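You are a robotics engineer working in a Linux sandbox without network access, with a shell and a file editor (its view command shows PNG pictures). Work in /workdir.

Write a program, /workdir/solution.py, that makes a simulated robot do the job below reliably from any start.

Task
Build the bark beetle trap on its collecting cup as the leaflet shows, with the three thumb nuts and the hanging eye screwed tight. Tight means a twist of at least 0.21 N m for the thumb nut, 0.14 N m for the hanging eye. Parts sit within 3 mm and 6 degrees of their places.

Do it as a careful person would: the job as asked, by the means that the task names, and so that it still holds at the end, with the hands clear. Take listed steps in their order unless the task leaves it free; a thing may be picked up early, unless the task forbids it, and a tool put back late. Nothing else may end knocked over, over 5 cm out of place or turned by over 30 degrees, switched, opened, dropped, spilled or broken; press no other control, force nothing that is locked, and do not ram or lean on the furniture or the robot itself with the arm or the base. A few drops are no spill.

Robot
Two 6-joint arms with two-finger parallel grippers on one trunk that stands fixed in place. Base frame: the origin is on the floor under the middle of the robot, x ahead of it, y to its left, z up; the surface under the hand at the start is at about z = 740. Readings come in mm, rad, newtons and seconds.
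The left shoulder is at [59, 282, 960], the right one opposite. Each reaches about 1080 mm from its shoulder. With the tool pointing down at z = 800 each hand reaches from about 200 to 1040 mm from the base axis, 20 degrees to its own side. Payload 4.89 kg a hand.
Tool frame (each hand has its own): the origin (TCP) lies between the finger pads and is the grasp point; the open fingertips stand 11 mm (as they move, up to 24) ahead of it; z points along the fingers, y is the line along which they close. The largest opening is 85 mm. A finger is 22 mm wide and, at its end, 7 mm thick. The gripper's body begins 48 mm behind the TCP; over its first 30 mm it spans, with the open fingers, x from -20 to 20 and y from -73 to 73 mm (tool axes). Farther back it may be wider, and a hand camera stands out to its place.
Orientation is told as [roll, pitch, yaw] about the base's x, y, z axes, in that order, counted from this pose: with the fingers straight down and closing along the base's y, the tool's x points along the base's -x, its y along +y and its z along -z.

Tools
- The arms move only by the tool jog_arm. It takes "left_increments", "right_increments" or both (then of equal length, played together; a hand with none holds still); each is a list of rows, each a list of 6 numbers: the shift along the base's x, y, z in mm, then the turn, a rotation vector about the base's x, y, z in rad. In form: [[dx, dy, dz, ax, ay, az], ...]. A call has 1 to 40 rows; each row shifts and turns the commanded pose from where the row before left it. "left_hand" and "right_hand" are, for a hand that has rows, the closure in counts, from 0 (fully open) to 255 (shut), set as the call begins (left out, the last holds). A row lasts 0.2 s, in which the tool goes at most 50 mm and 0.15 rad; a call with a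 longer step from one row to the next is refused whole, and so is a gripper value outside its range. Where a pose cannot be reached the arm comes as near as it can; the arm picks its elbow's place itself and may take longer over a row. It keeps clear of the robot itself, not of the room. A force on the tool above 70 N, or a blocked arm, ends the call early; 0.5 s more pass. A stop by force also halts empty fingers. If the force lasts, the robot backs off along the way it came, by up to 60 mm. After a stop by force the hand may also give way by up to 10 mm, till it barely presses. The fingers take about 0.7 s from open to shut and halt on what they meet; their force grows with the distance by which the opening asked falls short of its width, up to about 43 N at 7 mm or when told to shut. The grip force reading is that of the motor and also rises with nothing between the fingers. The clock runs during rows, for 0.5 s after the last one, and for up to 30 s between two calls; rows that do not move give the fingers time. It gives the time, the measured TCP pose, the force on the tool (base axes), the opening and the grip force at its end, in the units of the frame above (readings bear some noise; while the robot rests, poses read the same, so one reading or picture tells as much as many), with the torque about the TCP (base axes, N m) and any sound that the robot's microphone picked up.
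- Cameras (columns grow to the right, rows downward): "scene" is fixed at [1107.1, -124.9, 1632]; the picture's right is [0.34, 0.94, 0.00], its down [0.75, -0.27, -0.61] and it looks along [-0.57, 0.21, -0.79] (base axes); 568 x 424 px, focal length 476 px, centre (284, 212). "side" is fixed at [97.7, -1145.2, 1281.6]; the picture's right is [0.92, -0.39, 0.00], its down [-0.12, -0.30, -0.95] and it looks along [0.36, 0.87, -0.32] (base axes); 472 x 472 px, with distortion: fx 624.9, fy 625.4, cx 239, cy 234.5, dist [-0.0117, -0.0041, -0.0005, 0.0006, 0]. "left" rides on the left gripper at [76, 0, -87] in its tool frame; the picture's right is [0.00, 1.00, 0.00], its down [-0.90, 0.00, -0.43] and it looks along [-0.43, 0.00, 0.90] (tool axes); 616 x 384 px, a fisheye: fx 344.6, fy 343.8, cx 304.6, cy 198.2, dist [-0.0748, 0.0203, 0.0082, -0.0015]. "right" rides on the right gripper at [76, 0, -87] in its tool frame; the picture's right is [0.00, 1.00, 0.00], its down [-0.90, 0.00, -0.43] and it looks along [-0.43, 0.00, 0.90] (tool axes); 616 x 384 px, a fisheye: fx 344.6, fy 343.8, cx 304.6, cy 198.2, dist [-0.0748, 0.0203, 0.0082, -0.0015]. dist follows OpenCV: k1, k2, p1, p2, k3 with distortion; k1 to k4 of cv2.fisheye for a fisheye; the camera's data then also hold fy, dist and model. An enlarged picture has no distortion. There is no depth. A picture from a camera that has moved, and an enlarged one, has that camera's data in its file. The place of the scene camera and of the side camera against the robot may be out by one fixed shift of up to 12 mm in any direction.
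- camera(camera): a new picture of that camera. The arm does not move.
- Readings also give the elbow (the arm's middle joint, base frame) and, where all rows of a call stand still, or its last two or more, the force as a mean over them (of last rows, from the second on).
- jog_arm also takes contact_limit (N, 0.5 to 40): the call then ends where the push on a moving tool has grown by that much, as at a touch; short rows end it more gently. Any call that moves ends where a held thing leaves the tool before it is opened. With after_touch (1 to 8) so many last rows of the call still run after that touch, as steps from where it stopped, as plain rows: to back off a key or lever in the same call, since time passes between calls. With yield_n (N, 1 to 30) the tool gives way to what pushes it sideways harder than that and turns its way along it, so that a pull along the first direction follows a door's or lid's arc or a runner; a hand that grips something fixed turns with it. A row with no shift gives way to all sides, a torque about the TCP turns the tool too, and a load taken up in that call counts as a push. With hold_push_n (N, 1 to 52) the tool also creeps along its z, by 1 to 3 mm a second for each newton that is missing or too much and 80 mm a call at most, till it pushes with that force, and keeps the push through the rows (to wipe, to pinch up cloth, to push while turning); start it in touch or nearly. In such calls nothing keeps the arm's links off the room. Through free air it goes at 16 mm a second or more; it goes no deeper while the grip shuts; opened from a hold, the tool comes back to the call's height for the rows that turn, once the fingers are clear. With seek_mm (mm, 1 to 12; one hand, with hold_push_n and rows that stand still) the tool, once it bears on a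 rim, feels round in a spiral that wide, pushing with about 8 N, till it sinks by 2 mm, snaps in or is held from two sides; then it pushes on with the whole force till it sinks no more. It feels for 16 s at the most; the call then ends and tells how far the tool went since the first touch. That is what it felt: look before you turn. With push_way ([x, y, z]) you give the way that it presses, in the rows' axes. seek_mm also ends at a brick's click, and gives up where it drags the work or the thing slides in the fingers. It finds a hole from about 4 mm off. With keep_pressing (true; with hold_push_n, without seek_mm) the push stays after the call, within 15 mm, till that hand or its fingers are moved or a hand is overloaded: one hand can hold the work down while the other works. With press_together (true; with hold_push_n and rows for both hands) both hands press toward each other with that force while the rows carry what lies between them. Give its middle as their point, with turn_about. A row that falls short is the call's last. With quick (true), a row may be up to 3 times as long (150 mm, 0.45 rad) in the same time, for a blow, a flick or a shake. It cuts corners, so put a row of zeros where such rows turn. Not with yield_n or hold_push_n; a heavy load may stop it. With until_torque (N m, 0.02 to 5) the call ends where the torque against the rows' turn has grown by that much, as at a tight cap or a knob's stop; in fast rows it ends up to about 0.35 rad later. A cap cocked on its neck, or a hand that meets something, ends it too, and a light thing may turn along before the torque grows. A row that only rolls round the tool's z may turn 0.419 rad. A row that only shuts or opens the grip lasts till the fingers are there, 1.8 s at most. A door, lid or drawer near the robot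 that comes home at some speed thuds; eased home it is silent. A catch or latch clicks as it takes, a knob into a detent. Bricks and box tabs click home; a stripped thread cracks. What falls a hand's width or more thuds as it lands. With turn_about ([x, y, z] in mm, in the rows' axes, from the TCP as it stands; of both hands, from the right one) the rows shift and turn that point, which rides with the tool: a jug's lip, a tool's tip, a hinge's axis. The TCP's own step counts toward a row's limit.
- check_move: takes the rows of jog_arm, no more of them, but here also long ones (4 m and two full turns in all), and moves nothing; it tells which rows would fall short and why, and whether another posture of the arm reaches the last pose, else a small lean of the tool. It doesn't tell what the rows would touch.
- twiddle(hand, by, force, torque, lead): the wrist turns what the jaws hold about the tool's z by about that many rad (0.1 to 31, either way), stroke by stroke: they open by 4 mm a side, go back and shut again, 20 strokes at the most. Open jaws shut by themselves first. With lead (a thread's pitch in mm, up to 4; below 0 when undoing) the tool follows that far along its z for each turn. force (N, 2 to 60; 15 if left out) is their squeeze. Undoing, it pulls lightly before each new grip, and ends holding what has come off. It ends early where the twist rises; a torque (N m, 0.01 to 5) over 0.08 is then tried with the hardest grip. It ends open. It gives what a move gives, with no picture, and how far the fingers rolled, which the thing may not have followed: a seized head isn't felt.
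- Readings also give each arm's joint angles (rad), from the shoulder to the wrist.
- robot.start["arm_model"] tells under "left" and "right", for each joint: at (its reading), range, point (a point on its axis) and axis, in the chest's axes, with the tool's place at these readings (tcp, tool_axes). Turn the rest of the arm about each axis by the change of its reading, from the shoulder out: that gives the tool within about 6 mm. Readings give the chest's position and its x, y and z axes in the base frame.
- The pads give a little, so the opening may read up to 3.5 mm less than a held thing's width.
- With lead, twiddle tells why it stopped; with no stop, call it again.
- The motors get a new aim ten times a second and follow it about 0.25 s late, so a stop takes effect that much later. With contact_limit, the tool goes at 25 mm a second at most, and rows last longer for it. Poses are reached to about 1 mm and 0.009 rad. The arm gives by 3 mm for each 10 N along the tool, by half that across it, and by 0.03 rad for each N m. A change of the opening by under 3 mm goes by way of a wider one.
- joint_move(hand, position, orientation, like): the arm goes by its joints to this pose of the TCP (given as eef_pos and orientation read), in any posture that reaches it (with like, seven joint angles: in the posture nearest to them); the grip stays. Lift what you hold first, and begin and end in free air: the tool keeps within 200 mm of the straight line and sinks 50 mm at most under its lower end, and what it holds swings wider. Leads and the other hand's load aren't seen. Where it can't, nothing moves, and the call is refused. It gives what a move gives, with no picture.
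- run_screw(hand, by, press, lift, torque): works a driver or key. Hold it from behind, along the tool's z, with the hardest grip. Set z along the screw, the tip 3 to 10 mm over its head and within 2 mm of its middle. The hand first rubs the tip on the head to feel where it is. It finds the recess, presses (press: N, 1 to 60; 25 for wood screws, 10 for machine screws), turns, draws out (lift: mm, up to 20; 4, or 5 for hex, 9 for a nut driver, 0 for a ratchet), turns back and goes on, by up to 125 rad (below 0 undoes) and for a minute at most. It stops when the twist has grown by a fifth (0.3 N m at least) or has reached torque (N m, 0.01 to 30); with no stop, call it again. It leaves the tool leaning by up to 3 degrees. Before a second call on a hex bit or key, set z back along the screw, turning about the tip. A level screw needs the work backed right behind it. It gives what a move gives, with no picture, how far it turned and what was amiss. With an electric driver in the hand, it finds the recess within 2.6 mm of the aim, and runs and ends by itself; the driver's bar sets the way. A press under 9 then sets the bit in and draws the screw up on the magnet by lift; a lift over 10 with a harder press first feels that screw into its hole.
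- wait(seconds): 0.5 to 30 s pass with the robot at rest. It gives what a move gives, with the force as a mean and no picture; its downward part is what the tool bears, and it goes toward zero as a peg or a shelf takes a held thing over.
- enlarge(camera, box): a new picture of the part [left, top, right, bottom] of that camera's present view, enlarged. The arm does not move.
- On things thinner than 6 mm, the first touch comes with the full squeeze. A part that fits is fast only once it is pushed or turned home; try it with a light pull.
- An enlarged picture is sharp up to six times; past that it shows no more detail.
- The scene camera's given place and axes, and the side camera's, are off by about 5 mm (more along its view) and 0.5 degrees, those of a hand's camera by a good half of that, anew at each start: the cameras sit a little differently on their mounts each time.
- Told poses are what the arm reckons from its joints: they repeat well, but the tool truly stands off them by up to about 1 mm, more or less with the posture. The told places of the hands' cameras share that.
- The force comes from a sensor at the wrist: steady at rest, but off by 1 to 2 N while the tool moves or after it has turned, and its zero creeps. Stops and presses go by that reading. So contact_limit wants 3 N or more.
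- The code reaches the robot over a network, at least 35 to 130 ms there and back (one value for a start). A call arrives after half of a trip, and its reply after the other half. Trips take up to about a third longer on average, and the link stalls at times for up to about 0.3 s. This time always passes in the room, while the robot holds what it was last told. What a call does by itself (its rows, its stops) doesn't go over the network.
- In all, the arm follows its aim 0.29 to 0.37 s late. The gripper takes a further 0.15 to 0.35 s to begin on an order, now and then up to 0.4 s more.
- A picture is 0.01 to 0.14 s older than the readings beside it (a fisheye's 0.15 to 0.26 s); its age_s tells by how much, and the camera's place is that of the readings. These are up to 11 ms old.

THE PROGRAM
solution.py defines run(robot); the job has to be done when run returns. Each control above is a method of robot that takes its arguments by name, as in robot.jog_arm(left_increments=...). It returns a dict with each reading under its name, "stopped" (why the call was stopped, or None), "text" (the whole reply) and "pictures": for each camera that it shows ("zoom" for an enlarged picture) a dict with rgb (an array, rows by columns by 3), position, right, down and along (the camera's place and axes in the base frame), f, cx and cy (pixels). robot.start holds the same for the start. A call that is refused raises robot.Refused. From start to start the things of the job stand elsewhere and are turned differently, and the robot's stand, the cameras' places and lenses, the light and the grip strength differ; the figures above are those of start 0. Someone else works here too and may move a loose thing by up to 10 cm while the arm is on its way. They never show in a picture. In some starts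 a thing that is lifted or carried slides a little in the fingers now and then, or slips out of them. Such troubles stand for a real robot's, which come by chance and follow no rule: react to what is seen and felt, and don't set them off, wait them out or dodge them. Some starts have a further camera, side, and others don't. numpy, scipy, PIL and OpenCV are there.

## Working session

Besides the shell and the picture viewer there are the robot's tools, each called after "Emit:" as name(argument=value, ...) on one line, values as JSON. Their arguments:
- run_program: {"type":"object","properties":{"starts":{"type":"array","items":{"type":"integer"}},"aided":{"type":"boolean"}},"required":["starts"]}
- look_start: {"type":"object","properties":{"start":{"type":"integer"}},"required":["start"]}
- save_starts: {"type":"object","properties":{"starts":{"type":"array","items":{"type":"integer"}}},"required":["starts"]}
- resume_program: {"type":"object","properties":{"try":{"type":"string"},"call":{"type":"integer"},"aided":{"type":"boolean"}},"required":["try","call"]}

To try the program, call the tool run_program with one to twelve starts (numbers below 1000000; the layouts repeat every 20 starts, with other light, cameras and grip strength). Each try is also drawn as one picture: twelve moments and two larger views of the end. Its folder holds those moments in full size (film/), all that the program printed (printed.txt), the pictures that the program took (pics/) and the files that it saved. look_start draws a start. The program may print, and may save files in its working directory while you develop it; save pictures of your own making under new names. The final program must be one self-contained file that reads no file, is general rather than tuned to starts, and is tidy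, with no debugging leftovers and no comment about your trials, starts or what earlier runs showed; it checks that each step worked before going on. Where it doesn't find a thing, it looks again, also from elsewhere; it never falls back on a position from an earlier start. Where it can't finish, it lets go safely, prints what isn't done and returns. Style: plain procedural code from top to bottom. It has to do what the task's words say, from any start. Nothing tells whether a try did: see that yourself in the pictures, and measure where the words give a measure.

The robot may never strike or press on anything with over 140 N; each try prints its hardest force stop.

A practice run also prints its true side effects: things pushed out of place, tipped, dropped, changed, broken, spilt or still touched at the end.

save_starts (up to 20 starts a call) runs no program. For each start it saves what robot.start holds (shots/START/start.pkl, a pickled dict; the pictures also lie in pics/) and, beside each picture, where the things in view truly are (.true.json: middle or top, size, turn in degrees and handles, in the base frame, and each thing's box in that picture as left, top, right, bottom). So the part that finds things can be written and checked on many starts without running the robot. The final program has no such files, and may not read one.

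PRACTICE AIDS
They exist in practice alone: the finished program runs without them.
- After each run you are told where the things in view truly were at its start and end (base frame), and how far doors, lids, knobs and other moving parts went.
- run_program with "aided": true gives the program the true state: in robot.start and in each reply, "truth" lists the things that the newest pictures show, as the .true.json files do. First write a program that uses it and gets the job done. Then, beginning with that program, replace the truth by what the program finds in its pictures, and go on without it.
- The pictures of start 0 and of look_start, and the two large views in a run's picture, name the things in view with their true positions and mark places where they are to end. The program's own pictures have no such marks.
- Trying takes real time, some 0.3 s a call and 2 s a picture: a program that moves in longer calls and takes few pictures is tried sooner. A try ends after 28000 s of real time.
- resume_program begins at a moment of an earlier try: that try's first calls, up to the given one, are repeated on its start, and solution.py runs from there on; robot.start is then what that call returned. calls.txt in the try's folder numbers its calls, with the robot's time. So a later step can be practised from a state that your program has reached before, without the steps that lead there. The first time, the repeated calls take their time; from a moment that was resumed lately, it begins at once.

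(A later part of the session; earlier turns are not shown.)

View /workdir/w/a.png

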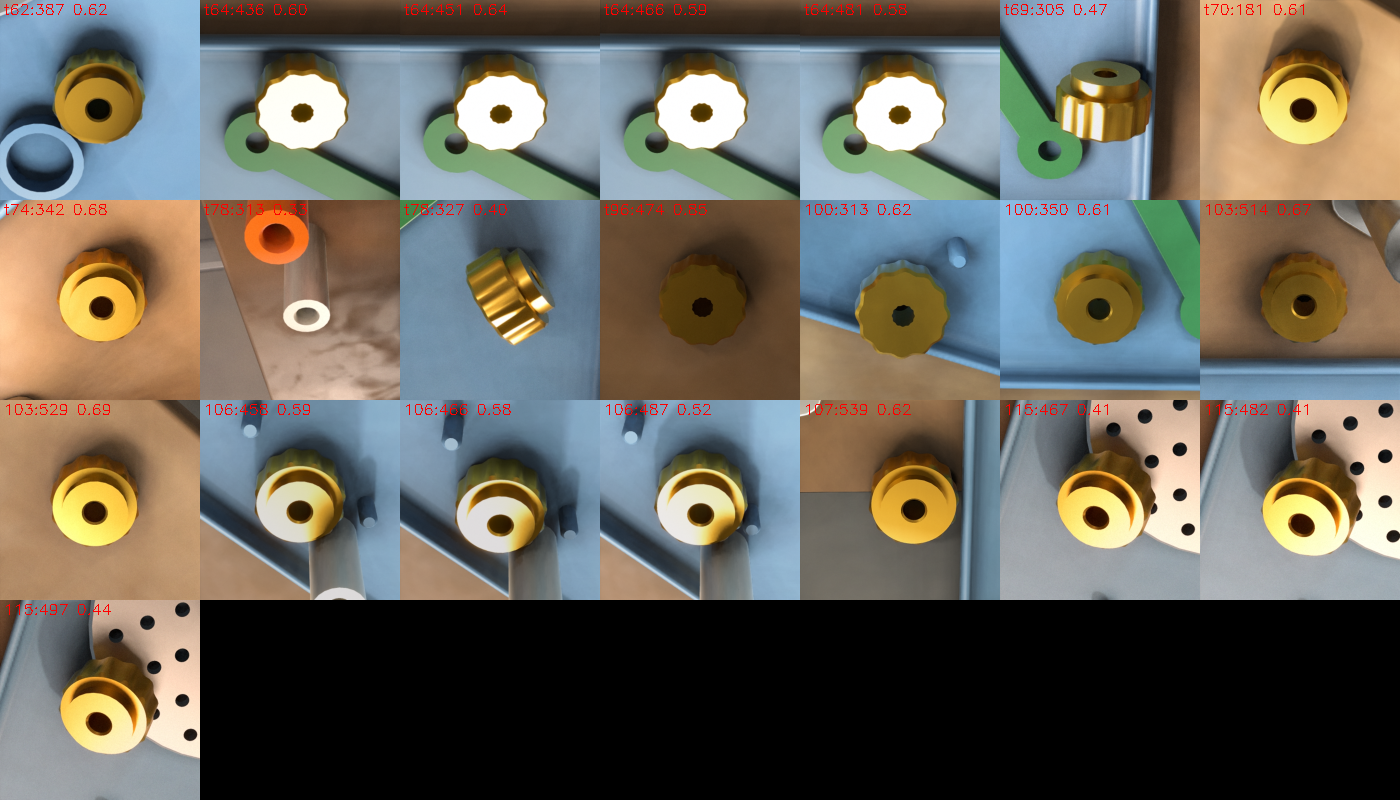

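```bash
cd /workdir && ls && wc -l src/*.py && cat w/build.sh && cat src/a_base.py src/b_shapes.py
```

```text
__pycache__
pics
runs
shots
solution.py
src
src_023
src_024
src_026
src_old
start0
w
  127 src/a_base.py
  129 src/b_shapes.py
  208 src/c_vision.py
  312 src/d_survey.py
  289 src/e_arm.py
  187 src/f_plan.py
  407 src/g_handle.py
  174 src/h_screw.py
 1833 total
#!/bin/bash
# build.sh [extra files]
cd /workdir; cat src/[a-y]_*.py "$@" > solution.py; python3 -m py_compile solution.py
"""Builds the bark beetle trap on its collecting cup, in the order of the leaflet.

Lengths are in mm and angles in rad. A pose is a 4 x 4 matrix. A part's own frame has its origin
in the middle of its underside and its z along its axis.
"""
from types import SimpleNamespace

import cv2
import numpy as np
from numpy.lib.stride_tricks import sliding_window_view
from scipy.optimize import least_squares
from scipy.spatial import KDTree
from scipy.spatial.transform import Rotation

HANDS = ("left", "right")
SIDE = {"left": 1.0, "right": -1.0}
OTHER = {"left": "right", "right": "left"}
TABLE = 740.0
TRAY_FLOOR = 4.0
THIRD = 2 * np.pi / 3
ROD_CIRCLE = 70.0
ROD_XY = [(ROD_CIRCLE * np.cos(i * THIRD), ROD_CIRCLE * np.sin(i * THIRD)) for i in range(3)]
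ROD_TOP = 256.0
SLEEVE_TOP = 90.0
LUG_BOTTOM = 52.0
PLATE = 4.0
STUD_TOP = 44.0
BOSS_TOP = 34.0
HEIGHT = {"cup": 60.0, "sieve": 24.0, "funnel": 56.0, "short": 40.0, "long": 50.0, "holder": 22.0,
          "vial": 40.0, "roof": STUD_TOP, "nut": 16.0, "eye": 46.0}
RADIUS = {"cup": 84.0, "sieve": 44.0, "funnel": 81.0, "short": 8.0, "long": 8.0, "holder": 81.0,
          "vial": 10.0, "roof": 84.0, "nut": 14.0, "eye": 17.5}
NAME = {"cup": "collecting cup", "sieve": "drain sieve", "funnel": "funnel", "short": "short spacer",
        "long": "long spacer", "holder": "lure holder", "vial": "lure vial", "roof": "roof", "nut": "thumb nut",
        "eye": "hanging eye"}
# Of the threaded parts: how far they screw down, and the twist (N m) that counts as tight.
THREAD = {"nut": 6.0, "eye": 3.0}
TIGHT = {"nut": 0.21, "eye": 0.14}

job = SimpleNamespace()


class Setback(Exception):
    """Something did not go as it should; the step may be tried again."""


class GiveUp(Exception):
    """A step has failed too often."""


# ---------------------------------------------------------------- geometry

def pose(position=(0, 0, 0), turn=(0, 0, 0)):
    result = np.eye(4)
    result[:3, :3] = Rotation.from_rotvec(turn).as_matrix()
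    result[:3, 3] = position
    return result


def yawed(angle):
    return pose(turn=(0, 0, angle))


def up(height):
    return pose((0, 0, height))


def apply(frame, points):
    return np.asarray(points, float) @ frame[:3, :3].T + frame[:3, 3]


def inverse(frame):
    return np.linalg.inv(frame)


def unit(vectors):
    return vectors / (np.linalg.norm(vectors, axis=-1, keepdims=True) + 1e-12)


def step_between(first, second):
    """The shift and the turn, in base axes, that lead from one pose to another."""
    turn = Rotation.from_matrix(second[:3, :3] @ first[:3, :3].T).as_rotvec()
    return np.r_[second[:3, 3] - first[:3, 3], turn]


def stepped(frame, step):
    result = pose(turn=step[3:]) @ frame
    result[:3, 3] = frame[:3, 3] + step[:3]
    return result


def apart(first, second):
    return float(np.linalg.norm(first[:2, 3] - second[:2, 3]))


def lean_of(frame):
    return float(np.arccos(np.clip(frame[2, 2], -1, 1)))


def levelled(frame):
    return pose(frame[:3, 3], (0, 0, np.arctan2(frame[1, 0], frame[0, 0])))


def at_height(frame, z):
    return up(z - frame[2, 3]) @ frame


def spins(frame, step, span=2 * np.pi):
    return [frame @ yawed(angle) for angle in np.arange(0, span - 0.01, step)]


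def end_for_end(kind, frame):
    return frame @ pose((0, 0, HEIGHT[kind]), (np.pi, 0, 0))


def stands(part):
    return lean_of(part.frame) < 0.1


def lies(part):
    return lean_of(part.frame) > 1.2


def middle_of(part):
    return apply(part.frame, (0, 0, HEIGHT[part.kind] / 2))


# ---------------------------------------------------------------- the shapes of the parts

def shape(drums=(), bores=(), rings=(), bars=(), solids=(), hoop=None, lobes=0.0):
    """Drums and the bores through them are (x, y, r, bottom, top); solids are drums that only hide edges.
    Rings (x, y, r, z) and bars (two points) are further edges; a hoop (z, radius, tube radius) stands upright.
    Lobes is the depth of twelve waves in the rings, as a share of their radius."""
    return SimpleNamespace(drums=list(drums), bores=list(bores), rings=list(rings), bars=list(bars),
                           solids=list(drums) + list(solids), hoop=hoop, lobes=lobes)


def at_rods(*figures, places=ROD_XY):
    return [(x, y, *figures) for x, y in places]


def spokes(inner, outer, half_width, z):
    return [apply(yawed(i * THIRD), [(inner, y, z), (outer, y, z)])
            for i in range(3) for y in (-half_width, half_width)]


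def rods_shape(bare_from, places=ROD_XY, top=ROD_TOP):
    return shape(drums=at_rods(3.0, bare_from, top - 2.0, places=places), rings=at_rods(2.0, top, places=places))


def spacer_shape(length):
    return shape(drums=[(0, 0, 8.0, 0, length)], rings=[(0, 0, 4.4, 0), (0, 0, 4.4, length)])


SHAPES = {
    "cup": shape(drums=at_rods(7.5, 4.0, SLEEVE_TOP) + rods_shape(SLEEVE_TOP).drums, solids=[(0, 0, 51.0, 0, 60.0)],
                 rings=[(0, 0, 52.0, 60.0), (0, 0, 46.7, 60.0)] + rods_shape(SLEEVE_TOP).rings),
    "sieve": shape(drums=[(0, 0, 7.0, 4.0, 23.0), (0, 0, 42.9, -0.5, 4.0)]),
    "funnel": shape(drums=[(0, 0, 55.0, 39.0, 56.0)] + at_rods(10.5, LUG_BOTTOM, 56.0),
                    bores=[(0, 0, 53.2, 41.0, 56.0)] + at_rods(3.7, 53.2, 56.0),
                    solids=[(0, 0, 52.0, 37.0, 40.0), (0, 0, 34.0, 24.0, 37.0), (0, 0, 15.5, 0, 24.0)]),
    "holder": shape(drums=[(0, 0, 15.0, 0, 22.0)] + at_rods(10.5, 0, PLATE), bores=at_rods(3.7, 1.2, PLATE),
                    bars=spokes(18, 60, 6.0, PLATE), rings=[(0, 0, 11.85, 22.0)]),
    "roof": shape(drums=[(0, 0, 12.8, 15.5, BOSS_TOP - 0.3), (0, 0, 84.0, 1, PLATE), (0, 0, 3.0, BOSS_TOP, STUD_TOP - 1.5)],
                  bores=at_rods(3.7, 1.0, 4.7), rings=[(0, 0, 2.0, STUD_TOP)]),
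    "short": spacer_shape(40.0),
    "long": spacer_shape(50.0),
    "vial": shape(drums=[(0, 0, 10.0, 0, 39.5)], rings=[(0, 0, 10.0, 28.0)]),
    "nut": shape(drums=[(0, 0, 13.4, 4.0, 15.0)], rings=[(0, 0, 3.1, 16.0)]),
    "eye": shape(drums=[(0, 0, 11.0, 0, 12.0)], hoop=(29.0, 13.5, 4.0)),
}
CLOSE_SHAPES = dict(SHAPES, nut=shape(rings=[(0, 0, 3.2, 16.0), (0, 0, 12.6, 16.0), (0, 0, 13.45, 15.0), (0, 0, 13.45, 4.0)],
                                      solids=[(0, 0, 12.8, 4.0, 15.0)], lobes=0.04))


def trap_shape():
    """The cup with all that has been fitted to it."""
    whole = shape()
    for kind, (dx, dy, dz) in [("cup", (0, 0, 0))] + [(part.kind, part.seat[:3, 3]) for part in job.fitted]:
        whole.bars += [bar + (dx, dy, dz) for bar in SHAPES[kind].bars]
        for name in ("drums", "bores", "rings", "solids"):
            getattr(whole, name).extend((x + dx, y + dy, radius, *(z + dz for z in levels))
                                        for x, y, radius, *levels in getattr(SHAPES[kind], name))
    return whole


def covers():
    """The fitted parts that overhang the cup, from the lowest up."""
    return [part for part in job.fitted if part.kind in ("funnel", "roof")]


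def hidden_by(form, points, eye):
    """Which points the form's solids hide from the eye; all in the form's frame."""
    hidden = np.zeros(len(points), bool)
    rays = eye - points + 1e-9
    for x, y, radius, bottom, top in form.solids:
        start = points[:, :2] - (x, y)
        a = (rays[:, :2] ** 2).sum(1)
        b = (start * rays[:, :2]).sum(1)
        root = np.sqrt(np.maximum(b * b - a * ((start ** 2).sum(1) - (radius - 0.05) ** 2), 0))
        caps = np.sort((np.array([[bottom + 0.05], [top - 0.05]]) - points[:, 2]) / rays[:, 2], axis=0)
        enters = np.maximum(np.maximum((-b - root) / a, caps[0]), 0)
        leaves = np.minimum(np.minimum((-b + root) / a, caps[1]), 1)
        blocked = enters < leaves
        for bore in form.bores:
            if bottom <= bore[3] < top and np.hypot(bore[0] - x, bore[1] - y) + bore[2] < radius:
                ends = points[:, :2] + np.array([enters, leaves])[..., None] * rays[:, :2]
                blocked &= np.linalg.norm(ends - bore[:2], axis=2).max(0) > bore[2] + 0.01
        hidden |= blocked
    if form.hoop:
        offsets = hoop_line(form.hoop, 24)[0][None] - points[:, None]
        along = np.maximum((offsets * unit(rays)[:, None]).sum(2), 0)
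        gaps = np.linalg.norm(offsets - along[..., None] * unit(rays)[:, None], axis=2)
        hidden |= gaps.min(1) < form.hoop[2] - 0.2
    return hidden


def hoop_line(hoop, count):
    angles = np.linspace(0, 2 * np.pi, count, endpoint=False)
    cos, sin = np.cos(angles), np.sin(angles)
    radii = hoop[1] + 0.19 * np.cos(12 * angles)  # It has twelve corners.
    return np.c_[radii * cos, 0 * cos, hoop[0] + radii * sin], np.c_[-sin, 0 * cos, cos]


def outline(form, eye, spacing):
    """Points on the edges that the eye sees, with their directions; all in the form's frame."""
    points, directions = [], []
    rings = form.rings + [(x, y, radius, z) for x, y, radius, *ends in form.drums + form.bores for z in ends]
    bars = list(form.bars)
    for x, y, radius, bottom, top in form.drums:
        distance = np.hypot(eye[0] - x, eye[1] - y)
        if distance > 1.5 * radius:
            for sign in (-1, 1):
                angle = np.arctan2(eye[1] - y, eye[0] - x) + sign * np.arccos(radius / distance)
                foot = (x + radius * np.cos(angle), y + radius * np.sin(angle))
                bars.append(np.array([(*foot, bottom), (*foot, top)]))
    for x, y, radius, z in rings:
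        angles = np.linspace(0, 2 * np.pi, max(14, int(20 * np.sqrt(radius) / spacing)), endpoint=False)
        cos, sin = np.cos(angles), np.sin(angles)
        radii, slope = radius * (1 + form.lobes * np.cos(12 * angles)), -12 * form.lobes * np.sin(12 * angles)
        points.append(np.c_[x + radii * cos, y + radii * sin, z + 0 * cos])
        directions.append(unit(np.c_[slope * cos - sin, slope * sin + cos, 0 * cos]))
    for start, end in bars:
        count = int(np.linalg.norm(np.cross(end - start, unit(eye - end))) / spacing) + 1
        points.append(start + np.outer((np.arange(count) + 0.5) / count, end - start))
        directions.append(np.tile(unit(end - start), (count, 1)))
    if form.hoop:
        middles, tangents = hoop_line(form.hoop, int(2 * np.pi * form.hoop[1] / spacing))
        for sign in (-1, 1):
            points.append(middles + sign * form.hoop[2] * unit(np.cross(tangents, eye - middles)))
            directions.append(tangents)
    points, directions = np.vstack(points), np.vstack(directions)
    seen = ~hidden_by(form, points, eye)
    return points[seen], directions[seen]
```

```bash
cd /workdir && cat src/c_vision.py src/d_survey.py
```

```text
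# ---------------------------------------------------------------- measuring in pictures

def fingertip(opening):
    """How far the fingertips stand ahead of the TCP."""
    return np.sqrt(57.0 ** 2 - (opening / 2 - 5.0) ** 2) - 32.0


def make_view(picture, hand, tool, opening):
    return SimpleNamespace(lens=picture, rgb=picture["rgb"], hand=hand, tool=tool, opening=opening, fields={})


def camera_of(view):
    return view.tool @ job.mount[view.hand]


def pixels(lens, points):
    """Where points, given in the camera's frame, fall in its picture."""
    x, y, z = np.atleast_2d(points).T
    if lens.get("model") == "fisheye":
        radius = np.hypot(x, y) + 1e-9
        angle = np.arctan2(radius, z)
        scale = angle * np.polyval([*lens["dist"][::-1], 1.0], np.minimum(angle, 1.3) ** 2) / radius
    else:
        scale = 1 / np.maximum(z, 1.0)
    return np.c_[lens["cx"] + lens["f"] * x * scale, lens["cy"] + lens.get("fy", lens["f"]) * y * scale] - 0.5


def project(view, points):
    return pixels(view.lens, apply(inverse(camera_of(view)), points))


def in_sight(view, points):
    """Which points lie inside the picture and are not behind a finger."""
    spots = project(view, points)
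    seen = np.all((spots > 3) & (spots < np.array(view.rgb.shape[1::-1]) - 4), axis=1)
    to_tool = inverse(view.tool)
    start = apply(to_tool, points)
    rays = apply(to_tool, camera_of(view)[:3, 3]) - start + 1e-9
    half, tip = view.opening / 2, fingertip(view.opening)
    for sign in (-1, 1):
        for box in ([(-12, sign * (half + 0.3), tip - 38), (12, sign * (half + 13), tip + 1)],
                    [(-20, sign * half, -90), (20, sign * (half + 40), tip - 38)]):
            cuts = np.sort((np.array(box)[:, None] - start) / rays, axis=0)
            seen &= np.maximum(cuts[0].max(1), 0) > cuts[1].min(1)
    return seen


def edges_in_view(view, form, frame, spacing, screens=()):
    """The visible edge points (in the form's frame), their pixels and their normals in the picture."""
    eye = camera_of(view)[:3, 3]
    points, directions = outline(form, apply(inverse(frame), eye), spacing)
    placed = apply(frame, points)
    seen = in_sight(view, placed)
    for other, other_frame in screens:
        seen &= ~hidden_by(other, apply(inverse(other_frame), placed), apply(inverse(other_frame), eye))
    spots = project(view, placed)
    along = unit(project(view, apply(frame, points + 0.1 * directions)) - spots)
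    return points[seen], spots[seen], np.c_[-along[:, 1], along[:, 0]][seen]


def pixels_per_mm(view, point):
    camera = camera_of(view)
    spots = project(view, [point, point + camera[:3, 0], point + camera[:3, 1]])
    return float(np.linalg.norm(spots[1:] - spots[0], axis=1).mean())


def gradients(rgb, blur):
    smooth = cv2.GaussianBlur(rgb.astype(np.float32), (0, 0), blur)
    return cv2.Sobel(smooth, cv2.CV_32F, 1, 0) / 8, cv2.Sobel(smooth, cv2.CV_32F, 0, 1) / 8


def direction_field(rgb):
    """The edge normal at each pixel as cosine and sine of twice its angle; short where the edge is faint."""
    gx, gy = gradients(rgb, 0.7)
    xx, yy, xy = (gx * gx).sum(2), (gy * gy).sum(2), (gx * gy).sum(2)
    faint = 10 + 0.3 * cv2.blur(rgb.max(2).astype(np.float32), (5, 5))
    return np.dstack([xx - yy, 2 * xy]) / (xx + yy + faint)[..., None]


def shrunk_field(view, shrink):
    if shrink not in view.fields:
        small = cv2.resize(view.rgb, None, fx=1 / shrink, fy=1 / shrink, interpolation=cv2.INTER_AREA)
        view.fields[shrink] = direction_field(small)
    return view.fields[shrink]


def doubled(normals):
    """Edge normals in the form of the direction field, weighted to give a mean."""
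    return np.c_[normals[:, 0] ** 2 - normals[:, 1] ** 2, 2 * normals[:, 0] * normals[:, 1]] / len(normals)


def edge_response(field, offsets, normals):
    """At each pixel, how well the field agrees with edges at these offsets from it."""
    size = int(np.abs(offsets).max()) + 2
    kernel = np.zeros((2 * size + 1, 2 * size + 1, 2), np.float32)
    cols, rows = (np.rint(offsets).astype(int) + size).T
    np.add.at(kernel, (rows, cols), doubled(normals))
    return sum(cv2.filter2D(field[..., i], -1, kernel[..., i], borderType=cv2.BORDER_CONSTANT) for i in (0, 1))


def search(view, form, guesses, reach, grain=0.6):
    """Slides each guessed pose level by up to reach; gives the best score and its pose."""
    best = (0.0, guesses[0])
    for guess in guesses:
        points, spots, normals = edges_in_view(view, form, guess, max(2.0, 2 * grain))
        if len(points) < 10:
            continue
        middle = apply(guess, points.mean(0))
        scale = pixels_per_mm(view, middle)
        shrink = max(1, int(round(grain * scale)))
        span = int(1.2 * reach * scale / shrink) + 1
        field = cv2.copyMakeBorder(shrunk_field(view, shrink), span, span + 1, span, span + 1, cv2.BORDER_CONSTANT)
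        cols, rows = ((spots + 0.5) / shrink).astype(int).T
        patches = sliding_window_view(field, (2 * span + 1, 2 * span + 1, 2))[rows, cols, 0]
        response = (patches.reshape(len(points), -1, 2) @ np.float32(doubled(normals))[..., None]).sum((0, 2))
        slopes = (project(view, middle + np.eye(3)[:2]) - project(view, middle)) / shrink
        shifts = (np.indices(patches.shape[1:3])[::-1].reshape(2, -1).T - span) @ inverse(slopes)
        peak = np.argmax(response - 2 * (np.linalg.norm(shifts, axis=1) > reach))
        if response[peak] > best[0]:
            best = (float(response[peak]), pose((*shifts[peak], 0)) @ guess)
    return best


def match_edges(view, form, frame, span, screens=()):
    """For each edge point of the form, the nearest clear edge of the picture within span mm of it."""
    points, spots, normals = edges_in_view(view, form, frame, 0.7, screens)
    if len(points) == 0:
        return SimpleNamespace(view=view, points=points, spots=spots, normals=normals, scale=1.0, expected=1)
    scale = pixels_per_mm(view, apply(frame, points.mean(0)))
    if "gradients" not in view.fields:
        view.fields["gradients"] = gradients(view.rgb, 1.0)
    width = max(2.5, span * scale)
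    offsets = np.arange(-np.ceil(width) - 0.5, np.ceil(width) + 0.6, 0.5)
    samples = (spots[:, None] + offsets[:, None] * normals[:, None]).astype(np.float32)
    gx, gy = (cv2.remap(g, samples, None, cv2.INTER_CUBIC) for g in view.fields["gradients"])
    nx, ny = normals[:, 0, None, None], normals[:, 1, None, None]
    across = np.linalg.norm(gx * nx + gy * ny, axis=2)
    along = np.linalg.norm(gy * nx - gx * ny, axis=2)
    before, here, after = across[:, :-2], across[:, 1:-1], across[:, 2:]
    is_edge = (here >= before) & (here > after) & (here > 2.0) & (here > 1.5 * along[:, 1:-1])
    merit = is_edge * here / (here + 8.0) * np.exp(-(offsets[1:-1] / width) ** 2)
    pick = (np.arange(len(points)), merit.argmax(1))
    fine = 0.25 * (before - after)[pick] / np.minimum((before + after - 2 * here)[pick], -1e-6)
    spots = spots + (offsets[1:-1][pick[1]] + fine)[:, None] * normals
    found = merit[pick] > 0
    return SimpleNamespace(view=view, points=points[found], spots=spots[found], normals=normals[found],
                           scale=scale, expected=len(points))


def misfit(match, frame):
    """The distances in mm between the form's edges and those matched to them."""
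    return ((project(match.view, apply(frame, match.points)) - match.spots) * match.normals).sum(1) / match.scale


def weighed(matches, frame, span):
    """All misfits, scaled to count as a few dozen independent ones; those far out count little."""
    errors = np.concatenate([misfit(match, frame) for match in matches])
    return errors / np.hypot(span / 4, errors / 2) * 5 / np.sqrt(len(errors) + 25)


def agreement(matches, frame):
    """The share of the form's edges that the pictures show where they should be."""
    close = sum((np.abs(misfit(match, frame)) < max(0.3, 0.8 / match.scale)).sum() for match in matches)
    return close / max(30, sum(match.expected for match in matches))


def explore(view, form, frame, freedom, pivot, screens):
    """Tries many poses within the freedom on ever finer pictures; gives the best one in units of the freedom."""
    points, spots, normals = edges_in_view(view, form, frame, 2.0, screens)
    if len(points) < 10:
        return np.zeros(6)
    scale = pixels_per_mm(view, apply(frame, points.mean(0)))
    local = apply(inverse(pivot) @ frame, points)

    def spots_at(trials):
        steps = trials * freedom
        placed = local @ Rotation.from_rotvec(-steps[:, 3:]).as_matrix() + steps[:, None, :3]
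        return project(view, apply(pivot, placed.reshape(-1, 3))).reshape(len(trials), -1, 2)

    slopes = ((spots_at(0.1 * np.eye(6)) - spots) * normals).sum(2) / (0.1 * scale)
    random = np.random.default_rng(0)
    trials = 1.5 * random.normal(size=(1500, 6))
    for grain in (1.6, 1.2, 0.9, 0.7, 0.5, 0.4, 0.3):
        shrink = max(1, int(round(scale * grain)))
        cells = np.float32((spots_at(trials) + 0.5) / shrink - 0.5)
        scores = (cv2.remap(shrunk_field(view, shrink), cells, None, cv2.INTER_LINEAR) * doubled(normals)).sum((1, 2))
        best = trials[np.argsort(0.004 * (trials ** 2).sum(1) - scores)[:30]]
        spread = inverse(slopes @ slopes.T / len(points) / (0.35 * grain) ** 2 + 4 * np.eye(6))
        trials = np.vstack([best, np.repeat(best, 20, axis=0) + random.multivariate_normal(np.zeros(6), spread, 600)])
    return best[0]


def fit(view, form, frame, freedom, screens=(), pivot=None, near=False):
    """Fits the form to the picture's edges; gives the pose and its agreement with them.
    Freedom is how far it is likely to have shifted along and turned about the pivot's axes."""
    pivot = pose(frame[:3, 3]) if pivot is None else pivot
    local = inverse(pivot) @ frame

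    def moved(values):
        return pivot @ pose(*np.split(values * freedom, 2)) @ local

    values = np.zeros(6) if near else explore(view, form, frame, freedom, pivot, screens)
    for span in (0.8, 0.5, 0.35):
        matches = [match_edges(view, form, moved(values), span, screens)]
        values = least_squares(lambda v: np.r_[weighed(matches, moved(v), span), v], values, method="lm").x
    return moved(values), agreement(matches, moved(values))


# ---------------------------------------------------------------- finding the parts on the table

MAP_CORNER = np.array([250.0, -580.0])
MAP_CELL = 1.25
MAP_SIZE = (680, 1024)
COUNT = {"cup": 1, "roof": 1, "funnel": 3, "sieve": 1, "holder": 1, "short": 6, "long": 3, "vial": 1,
         "nut": 3, "eye": 1}
LARGE = ("cup", "roof", "funnel", "sieve", "holder")
ROLLING = ("short", "long", "vial")
SMALL = ROLLING + ("nut", "eye")
SYMMETRY = {"cup": THIRD, "roof": THIRD, "funnel": THIRD, "holder": THIRD, "eye": np.pi}
LOW = 7
EDGE_LEVEL = {"cup": 56, "roof": LOW, "funnel": 56, "sieve": LOW, "holder": LOW, "short": 42, "long": 56,
              "vial": 42, "nut": 20, "eye": 20}
# The least and the greatest red, green and blue of a part, as shares of its strongest colour.
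TINT = {"short": ((0.78, 0.77, 0.58), (1, 1, 1)), "long": ((0.97, 0.36, 0), (1, 0.61, 0.42)),
        "vial": ((0.97, 0, 0), (1, 0.92, 0.6)), "nut": ((0.85, 0.62, 0), (1, 1, 0.75)),
        "eye": ((0.78, 0.8, 0.76), (1, 1, 1)), "funnel": ((0, 0, 0), (1, 1, 1)),
        "cup": ((0.7, 0.6, 0.35), (1, 1, 1)), "sieve": ((0.7, 0.75, 0.65), (1, 1, 1)),
        "roof": ((0, 0.97, 0), (0.9, 1, 0.95)), "holder": ((0, 0, 0), (1, 1, 1))}
# The rank of brightness at which a part's colour is taken: low where glare may bleach it.
TINT_RANK = {"short": 0.15, "long": 0.15, "nut": 0.2, "eye": 0.7}


def map_points(cells, z):
    cells = np.asarray(cells, float).reshape(-1, 2)
    return np.c_[MAP_CORNER + MAP_CELL * cells, np.full(len(cells), z)]


def map_cells(points):
    cells = np.rint((np.asarray(points)[..., :2] - MAP_CORNER) / MAP_CELL).astype(int)
    return tuple(np.clip(cells, 0, np.array(MAP_SIZE) - 1).T)


def top_view(views, z):
    """The views merged on the level z, steep and sharp ones counting most: colours and edge directions."""
    coarse = (MAP_SIZE[0] // 8, MAP_SIZE[1] // 8)
    points = map_points(np.indices(coarse).transpose(1, 2, 0) * 8 + 3.5, z)
    total = np.full((*MAP_SIZE, 6), 1e-6, np.float32)
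    for view in views:
        steep = in_sight(view, points) * unit(camera_of(view)[:3, 3] - points)[:, 2] ** 10
        steep = cv2.erode(steep.reshape(coarse).astype(np.float32), np.ones((3, 3)))
        steep = np.maximum(steep - 0.03, 0) * (view.lens["f"] / 350) ** 2
        left, top, width, height = cv2.boundingRect(np.uint8(steep > 0))
        if width:
            part, size = np.s_[top:top + height, left:left + width], (8 * width, 8 * height)
            spots = cv2.resize(project(view, points).reshape(*coarse, 2).astype(np.float32)[part], size)
            flat = cv2.remap(view.rgb, spots, None, cv2.INTER_LINEAR, borderMode=cv2.BORDER_REPLICATE)
            layers = np.dstack([flat, direction_field(flat), np.ones(size[::-1], np.float32)])
            total[8 * top:8 * (top + height), 8 * left:8 * (left + width)] += (
                layers * cv2.resize(steep[part], size)[..., None])
    total /= total[..., 5:] + 1e-3
    return SimpleNamespace(colour=np.int16(total[..., :3]), field=total[..., 3:5].copy(),
                           warmth=np.log((total[..., 0] + 3) / (total[..., 2] + 3)))


def resting_poses(kind, fallen, xy, floor, angle_step):
    """The poses that a part can have, standing or fallen, with its middle over xy."""
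    if kind in (*LARGE, "nut") or not fallen:
        return spins(pose((*xy, floor)), angle_step, SYMMETRY.get(kind, angle_step))
    poses = []
    for lean in (np.pi / 2, 1.78)[:1 + (kind == "eye")]:
        rest = pose(turn=(0, lean, 0)) @ yawed(np.pi / 2 * (kind == "eye")) @ up(-HEIGHT[kind] / 2)
        lowest = min(apply(rest, (0, 0, z))[2] - radius * np.sin(lean)
                     for _, _, radius, *ends in SHAPES[kind].drums for z in ends)
        headings = spins(pose((*xy, floor - lowest)), angle_step, np.pi * (1 if kind in ROLLING else 2))
        poses += [heading @ rest for heading in headings]
    return poses


def floor_at(point):
    return TABLE + TRAY_FLOOR * job.trays[map_cells(point)]


def rough_pose(view, kind, fallen, xy, reach):
    """The resting pose within reach of xy that suits the picture best."""
    guesses = resting_poses(kind, fallen, xy, floor_at(xy), 0.035 if kind in LARGE else 0.12)
    frame = search(view, SHAPES[kind], guesses, reach)[1]
    if fallen and kind == "vial":
        cap = shape(drums=[(0, 0, 10.0, 29.0, 39.0)])
        return min(frame, end_for_end(kind, frame), key=lambda option: tint_of(view, cap, option, 0.5)[1])
    return frame


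def collar_scores(view, trials, grain):
    """How well the picture shows a funnel's collar, for each trial shift and turn of its mouth."""
    angles = np.linspace(0, 2 * np.pi, 36, endpoint=False)
    turns = Rotation.from_rotvec(-trials[:, 3:]).as_matrix()
    outward = np.c_[np.cos(angles), np.sin(angles), 0 * angles] @ turns
    shrink = max(1, int(round(grain * pixels_per_mm(view, trials[0, :3]))))
    scores = np.zeros(len(trials))
    for depth in (0.0, 17.0):
        points = trials[:, None, :3] + 55.0 * outward - depth * turns[:, None, 2]
        seen = (depth == 0) | (((camera_of(view)[:3, 3] - points) * outward).sum(2) > 0)
        spots = project(view, points.reshape(-1, 3)).reshape(len(trials), -1, 2)
        x, y = unit(np.roll(spots, 1, 1) - np.roll(spots, -1, 1)).transpose(2, 0, 1)
        expected = np.dstack([y * y - x * x, -2 * x * y])
        expected -= expected.mean(1, keepdims=True)  # So that straight edges count for nothing.
        field = cv2.remap(shrunk_field(view, shrink), np.float32((spots + 0.5) / shrink - 0.5), None, cv2.INTER_LINEAR)
        scores += (seen * ((field * expected).sum(2) - 0.2)).mean(1)
    return scores


def tumbled_funnel(views, xy):
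    """The pose of a funnel that leans any way near xy: many trial poses are narrowed down on ever finer pictures."""
    random = np.random.default_rng(0)
    trials = (*xy, TABLE + 62, 0, 0, 0) + random.uniform(-1, 1, (12000, 6)) * (40, 40, 18, 1.0, 1.0, 0)
    for grain in (6.0, 5.0, 4.0, 3.0, 2.4, 1.8, 1.4, 1.0, 0.7):
        trials[:, 2] = np.maximum(trials[:, 2], TABLE + 50)
        best = trials[np.argsort(-sum(collar_scores(view, trials, grain) for view in views))[:100]]
        scatter = grain * random.normal(size=(2000, 6)) * (0.5, 0.5, 1.2, 0.02, 0.02, 0)
        trials = np.vstack([best, np.repeat(best, 20, axis=0) + scatter])
    guesses = spins(pose(best[0, :3], best[0, 3:]) @ up(-HEIGHT["funnel"]), 0.04, THIRD)
    return max(guesses, key=lambda guess: sum(search(view, SHAPES["funnel"], [guess], 2.0, 1.0)[0] for view in views))


def likely_spots(top, kind, fallen, level):
    """Where the top view looks like the part at that level, the likeliest spot first."""
    if kind == "funnel" and fallen:
        brightness = cv2.blur(np.log(np.float32(top.colour.max(2)) + 20), (9, 9))
        response = cv2.GaussianBlur(cv2.morphologyEx(brightness, cv2.MORPH_BLACKHAT, np.ones((101, 101))), (0, 0), 16)
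    elif kind == "eye" and not fallen:
        # It has no steady outline in merged views, but its colour lies between wood and tray.
        neutral = sum(cv2.blur(top.warmth * ground, (301, 301)) / (cv2.blur(np.float32(ground), (301, 301)) + 0.01)
                      for ground in (job.wood, job.trays)) / 2
        grey = cv2.morphologyEx(-np.maximum(np.abs(top.warmth - neutral), 0.1), cv2.MORPH_OPEN, np.ones((7, 7)))
        response = 2 * cv2.GaussianBlur(cv2.morphologyEx(grey, cv2.MORPH_TOPHAT, np.ones((31, 31))), (0, 0), 5.2)
        response *= cv2.blur(np.float32(job.wood | job.trays), (55, 55)) > 0.5
    else:
        response = np.zeros(MAP_SIZE, np.float32)
        angle_step = 0.06 if kind == "holder" else np.pi / 14 if fallen else np.pi
        for frame in resting_poses(kind, fallen, (0, 0), 0, angle_step):
            points, directions = outline(SHAPES[kind], apply(inverse(frame), (0, 0, 2000)), 1.0)
            points, directions = apply(frame, points), directions @ frame[:3, :3].T
            keep = (np.abs(points[:, 2] - level) < 10) & (np.abs(directions[:, 2]) < 0.9)
            normals = unit(np.c_[directions[keep, 0], -directions[keep, 1]])
            response = np.maximum(response, edge_response(top.field, points[keep, 1::-1] / MAP_CELL, normals))
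    peaks = np.argwhere((response == cv2.dilate(response, np.ones((15, 15)))) & (response > 0.15))
    return map_points(peaks[np.argsort(-response[tuple(peaks.T)])], 0)[:, :2]


def tint_of(view, form, frame, rank):
    """The colour inside the form's outline at this rank of brightness, as shares of its strongest channel."""
    mask = np.zeros(view.rgb.shape[:2], np.uint8)
    spots = edges_in_view(view, form, frame, 2.0)[1]
    if len(spots) < 3:
        return np.ones(3)
    cv2.fillConvexPoly(mask, cv2.convexHull(np.int32(np.rint(0.85 * spots + 0.15 * spots.mean(0)))), 1)
    colours = view.rgb[mask > 0].astype(float)
    band = np.argsort(colours.sum(1))[int((rank - 0.1) * len(colours)):int((rank + 0.1) * len(colours)) + 1]
    colour = np.median(colours[band], axis=0) + 1.0
    return colour / colour.max()


def tint_agreement(kind, tint):
    return float(np.exp(-np.sum((tint - np.clip(tint, *TINT[kind])) ** 2) / 0.1 ** 2))


def times_in_vain(part):
    """How often such a part has been sought at this place in vain."""
    return sum(other.kind == part.kind and np.linalg.norm(middle_of(other) - middle_of(part)) < 20
               for other in job.not_there)


def doubts(part):
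    """What speaks against a find: earlier misses there, a rim that looks like it, a long way from its last place."""
    count = times_in_vain(part) + int(lies(part) != (part.kind == "eye") and job.rims[map_cells(middle_of(part))])
    if part.kind in SMALL and part.kind in job.last_seen:
        count += max(0.0, np.linalg.norm((middle_of(part) - job.last_seen[part.kind])[:2]) - 150) / 250
    return count


def behind_the_trap(view, point):
    point, eye = apply(inverse(job.cup.frame), [point, camera_of(view)[:3, 3]])
    solids = at_rods(10.0, 0.0, ROD_TOP)
    for part in covers():
        z = part.seat[2, 3]
        solids.append((0, 0, 90.0, z, z + 15) if part.kind == "roof" else (0, 0, 62.0, 0, z + HEIGHT["funnel"]))
    return hidden_by(shape(solids=solids), point[None], eye)[0]


def judge(views, kind, fallen, xy):
    """Scores a part at a spot by its whole outline and its colour in the best views."""
    middle = np.array([*xy, TABLE + HEIGHT[kind] / 2])
    around = middle + min(RADIUS[kind] + 8, 55) * np.array([(1, 0, 0), (-1, 0, 0), (0, 1, 0), (0, -1, 0)])

    def weight(view):
        return unit(camera_of(view)[:3, 3] - middle)[2] ** 5 * view.lens["f"] ** 1.5

    views = [view for view in sorted(views, key=weight, reverse=True)[:14]
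             if in_sight(view, around).all() and not (kind in SMALL and behind_the_trap(view, middle))]
    part = SimpleNamespace(kind=kind, frame=pose(middle), score=0.0)
    if not views:
        return part
    if kind == "funnel" and fallen:
        part.frame = tumbled_funnel(views[:4], xy)
    else:
        part.frame = rough_pose(views[0], kind, fallen, xy, 10.0)
    weights, scores, tints = [], [], []
    for view in views[:3]:
        if max(scores, default=1) > 0.3:
            score, frame = search(view, SHAPES[kind], [part.frame], 4.0 if kind in SMALL else 6.0)
            weights.append(weight(view))
            scores.append(score)
            tints.append(tint_of(view, SHAPES[kind], frame, TINT_RANK.get(kind, 0.5)))
    tint = np.average(tints, axis=0, weights=weights)
    part.score = np.average(scores, weights=weights) * tint_agreement(kind, tint) * 0.8 ** (fallen + doubts(part))
    return part


def largest_patches(mask, least_area):
    mask = cv2.morphologyEx(np.uint8(mask), cv2.MORPH_OPEN, np.ones((5, 5)))
    contours = cv2.findContours(mask, cv2.RETR_EXTERNAL, cv2.CHAIN_APPROX_SIMPLE)[0]
    return [contour for contour in contours if cv2.contourArea(contour) * MAP_CELL ** 2 > least_area]


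def filled(polygon):
    return cv2.fillPoly(np.zeros(MAP_SIZE, np.uint8), [np.int32(polygon)], 1) > 0


def grown(mask, distance):
    return cv2.distanceTransform(np.uint8(~mask), cv2.DIST_L2, 5) * MAP_CELL <= distance


def find_trays(colour):
    blue = (colour[..., 2] - colour[..., 0]) * (colour[..., 2] > 1.15 * colour[..., 0]) * (colour[..., 2] > 0.97 * colour[..., 1])
    trays = np.zeros(MAP_SIZE, bool)
    for patch in map(filled, largest_patches(blue > 15, 15000)):
        pieces = largest_patches(patch & (blue > 0.5 * np.percentile(blue[patch], 95)), 1500)
        if pieces:
            trays |= filled(cv2.boxPoints(cv2.minAreaRect(np.vstack(pieces))))
    return trays


def find_leaflet(clutter):
    """The pose of the leaflet's lower edge: a long line with the bare table before it and print behind it."""
    printed = (~job.wood & ~job.trays) * np.minimum(8 * cv2.blur(clutter, (25, 25)), 1)
    wood, printed = (cv2.resize(np.float32(layer), None, fx=0.25, fy=0.25, interpolation=cv2.INTER_AREA)
                     for layer in (job.wood, printed))
    x, y = (np.indices((91, 91)) - 45) * 4 * MAP_CELL
    best = (0.3, None)
    for angle in np.arange(-0.8, 0.8, 0.025):
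        ahead, aside = x * np.cos(angle) + y * np.sin(angle), y * np.cos(angle) - x * np.sin(angle)
        before, behind = (np.float32((abs(aside) < 205) & (abs(ahead - at) < abs(at))) for at in (-8, 15))
        response = cv2.filter2D(wood, -1, before / before.sum()) * cv2.filter2D(printed, -1, behind / behind.sum())
        if response.max() > best[0]:
            cell = np.array(np.unravel_index(response.argmax(), response.shape)) * 4 + 1.5
            best = (response.max(), pose(map_points(cell, TABLE)[0], (0, 0, angle)))
    return best[1]


def map_table(views):
    """Maps the table, the distance from its edge, its bare spots, the trays and the leaflet."""
    top = top_view(views, TABLE + LOW)
    clutter = np.linalg.norm(top.field, axis=2)
    warmth = top.warmth * (np.abs(top.colour[..., 0] - 1.45 * top.colour[..., 1]) < 0.37 * top.colour[..., 1])
    job.wood = warmth > 0.55 * np.percentile(warmth, 92)
    job.trays = find_trays(top.colour)
    job.rims = grown(job.trays, 6) & grown(~job.trays, 6)
    patches = largest_patches(job.wood | grown(job.trays, 6), 50000)
    if not patches:
        raise Setback("the table cannot be made out")
    job.table = filled(cv2.convexHull(np.vstack(patches)))
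    job.inland = cv2.distanceTransform(np.pad(np.uint8(job.table), 1), cv2.DIST_L2, 5)[1:-1, 1:-1] * MAP_CELL
    job.bare = ~grown(~(job.table & (job.wood | job.trays)) | job.rims | (clutter > 0.3), 18)
    job.leaflet = find_leaflet(clutter)
    job.fixtures = map_points(np.argwhere(job.trays & grown(~job.trays, MAP_CELL))[::3], TABLE + 12)
    if job.leaflet is not None:
        sheet = [(0.45 * z, y, z) for z in range(10, 280, 15) for y in range(-225, 226, 15)]
        job.fixtures = np.vstack([job.fixtures, apply(job.leaflet, sheet)])


def taken(xy, kind=None):
    """Whether the spot is off the table, or belongs to the leaflet or to a known part. A funnel may lie on low parts."""
    if job.leaflet is not None:
        ahead, aside, _ = apply(inverse(job.leaflet), (*xy, TABLE))
        if ahead > 0 and abs(aside) < 215 + ahead / 2:
            return True
    for part in job.parts + job.fitted:
        if np.abs(part.frame[:2, 3] - xy).max() < 90 and (kind != "funnel" or part.kind in ("cup", "funnel")):
            core = {"cup": 60, "funnel": 45, "holder": 20, "roof": 84, "sieve": 44}.get(part.kind, RADIUS[part.kind] + 7)
            discs = [(0, 0, share * HEIGHT[part.kind], core) for share in (0.2, 0.5, 0.8)]
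            if SYMMETRY.get(part.kind) == THIRD:
                discs += [(share * x, share * y, 0, 14) for x, y in ROD_XY for share in (0.4, 0.6, 0.8, 1)]
            discs = np.array(discs)
            if (np.linalg.norm(apply(part.frame, discs[:, :3])[:, :2] - xy, axis=1) < discs[:, 3]).any():
                return True
    return not job.table[map_cells(xy)]


def missing(kinds):
    return [kind for kind in kinds if sum(part.kind == kind for part in job.parts + job.fitted) < COUNT[kind]]


def recognise(views, kinds, enough=0.3):
    """Adds the missing parts of these kinds that the views show to the known ones."""
    tops = {level: top_view(views, TABLE + level) for level in {LOW} | {EDGE_LEVEL[kind] for kind in missing(kinds)}}
    for group in (LARGE[:1], LARGE[1:], SMALL[:-1], SMALL[-1:]):
        candidates = []
        for kind in missing(kind for kind in group if kind in kinds):
            may_have_fallen = kind in ROLLING or kind in job.last_seen and kind in ("funnel", "eye")
            for fallen in (False, True)[:1 + may_have_fallen]:
                level = LOW if fallen else EDGE_LEVEL[kind]
                spots = [xy for xy in likely_spots(tops[level], kind, fallen, level)[:200] if not taken(xy, kind)]
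                spare = 4 if fallen and kind in LARGE else 20
                candidates += [judge(views, kind, fallen, xy) for xy in spots[:COUNT[kind] + spare]]
        for part in sorted(candidates, key=lambda part: -part.score):
            if part.score > enough and missing([part.kind]) and not taken(middle_of(part)[:2], part.kind):
                job.parts.append(part)
                job.cup = part if part.kind == "cup" else job.cup
```

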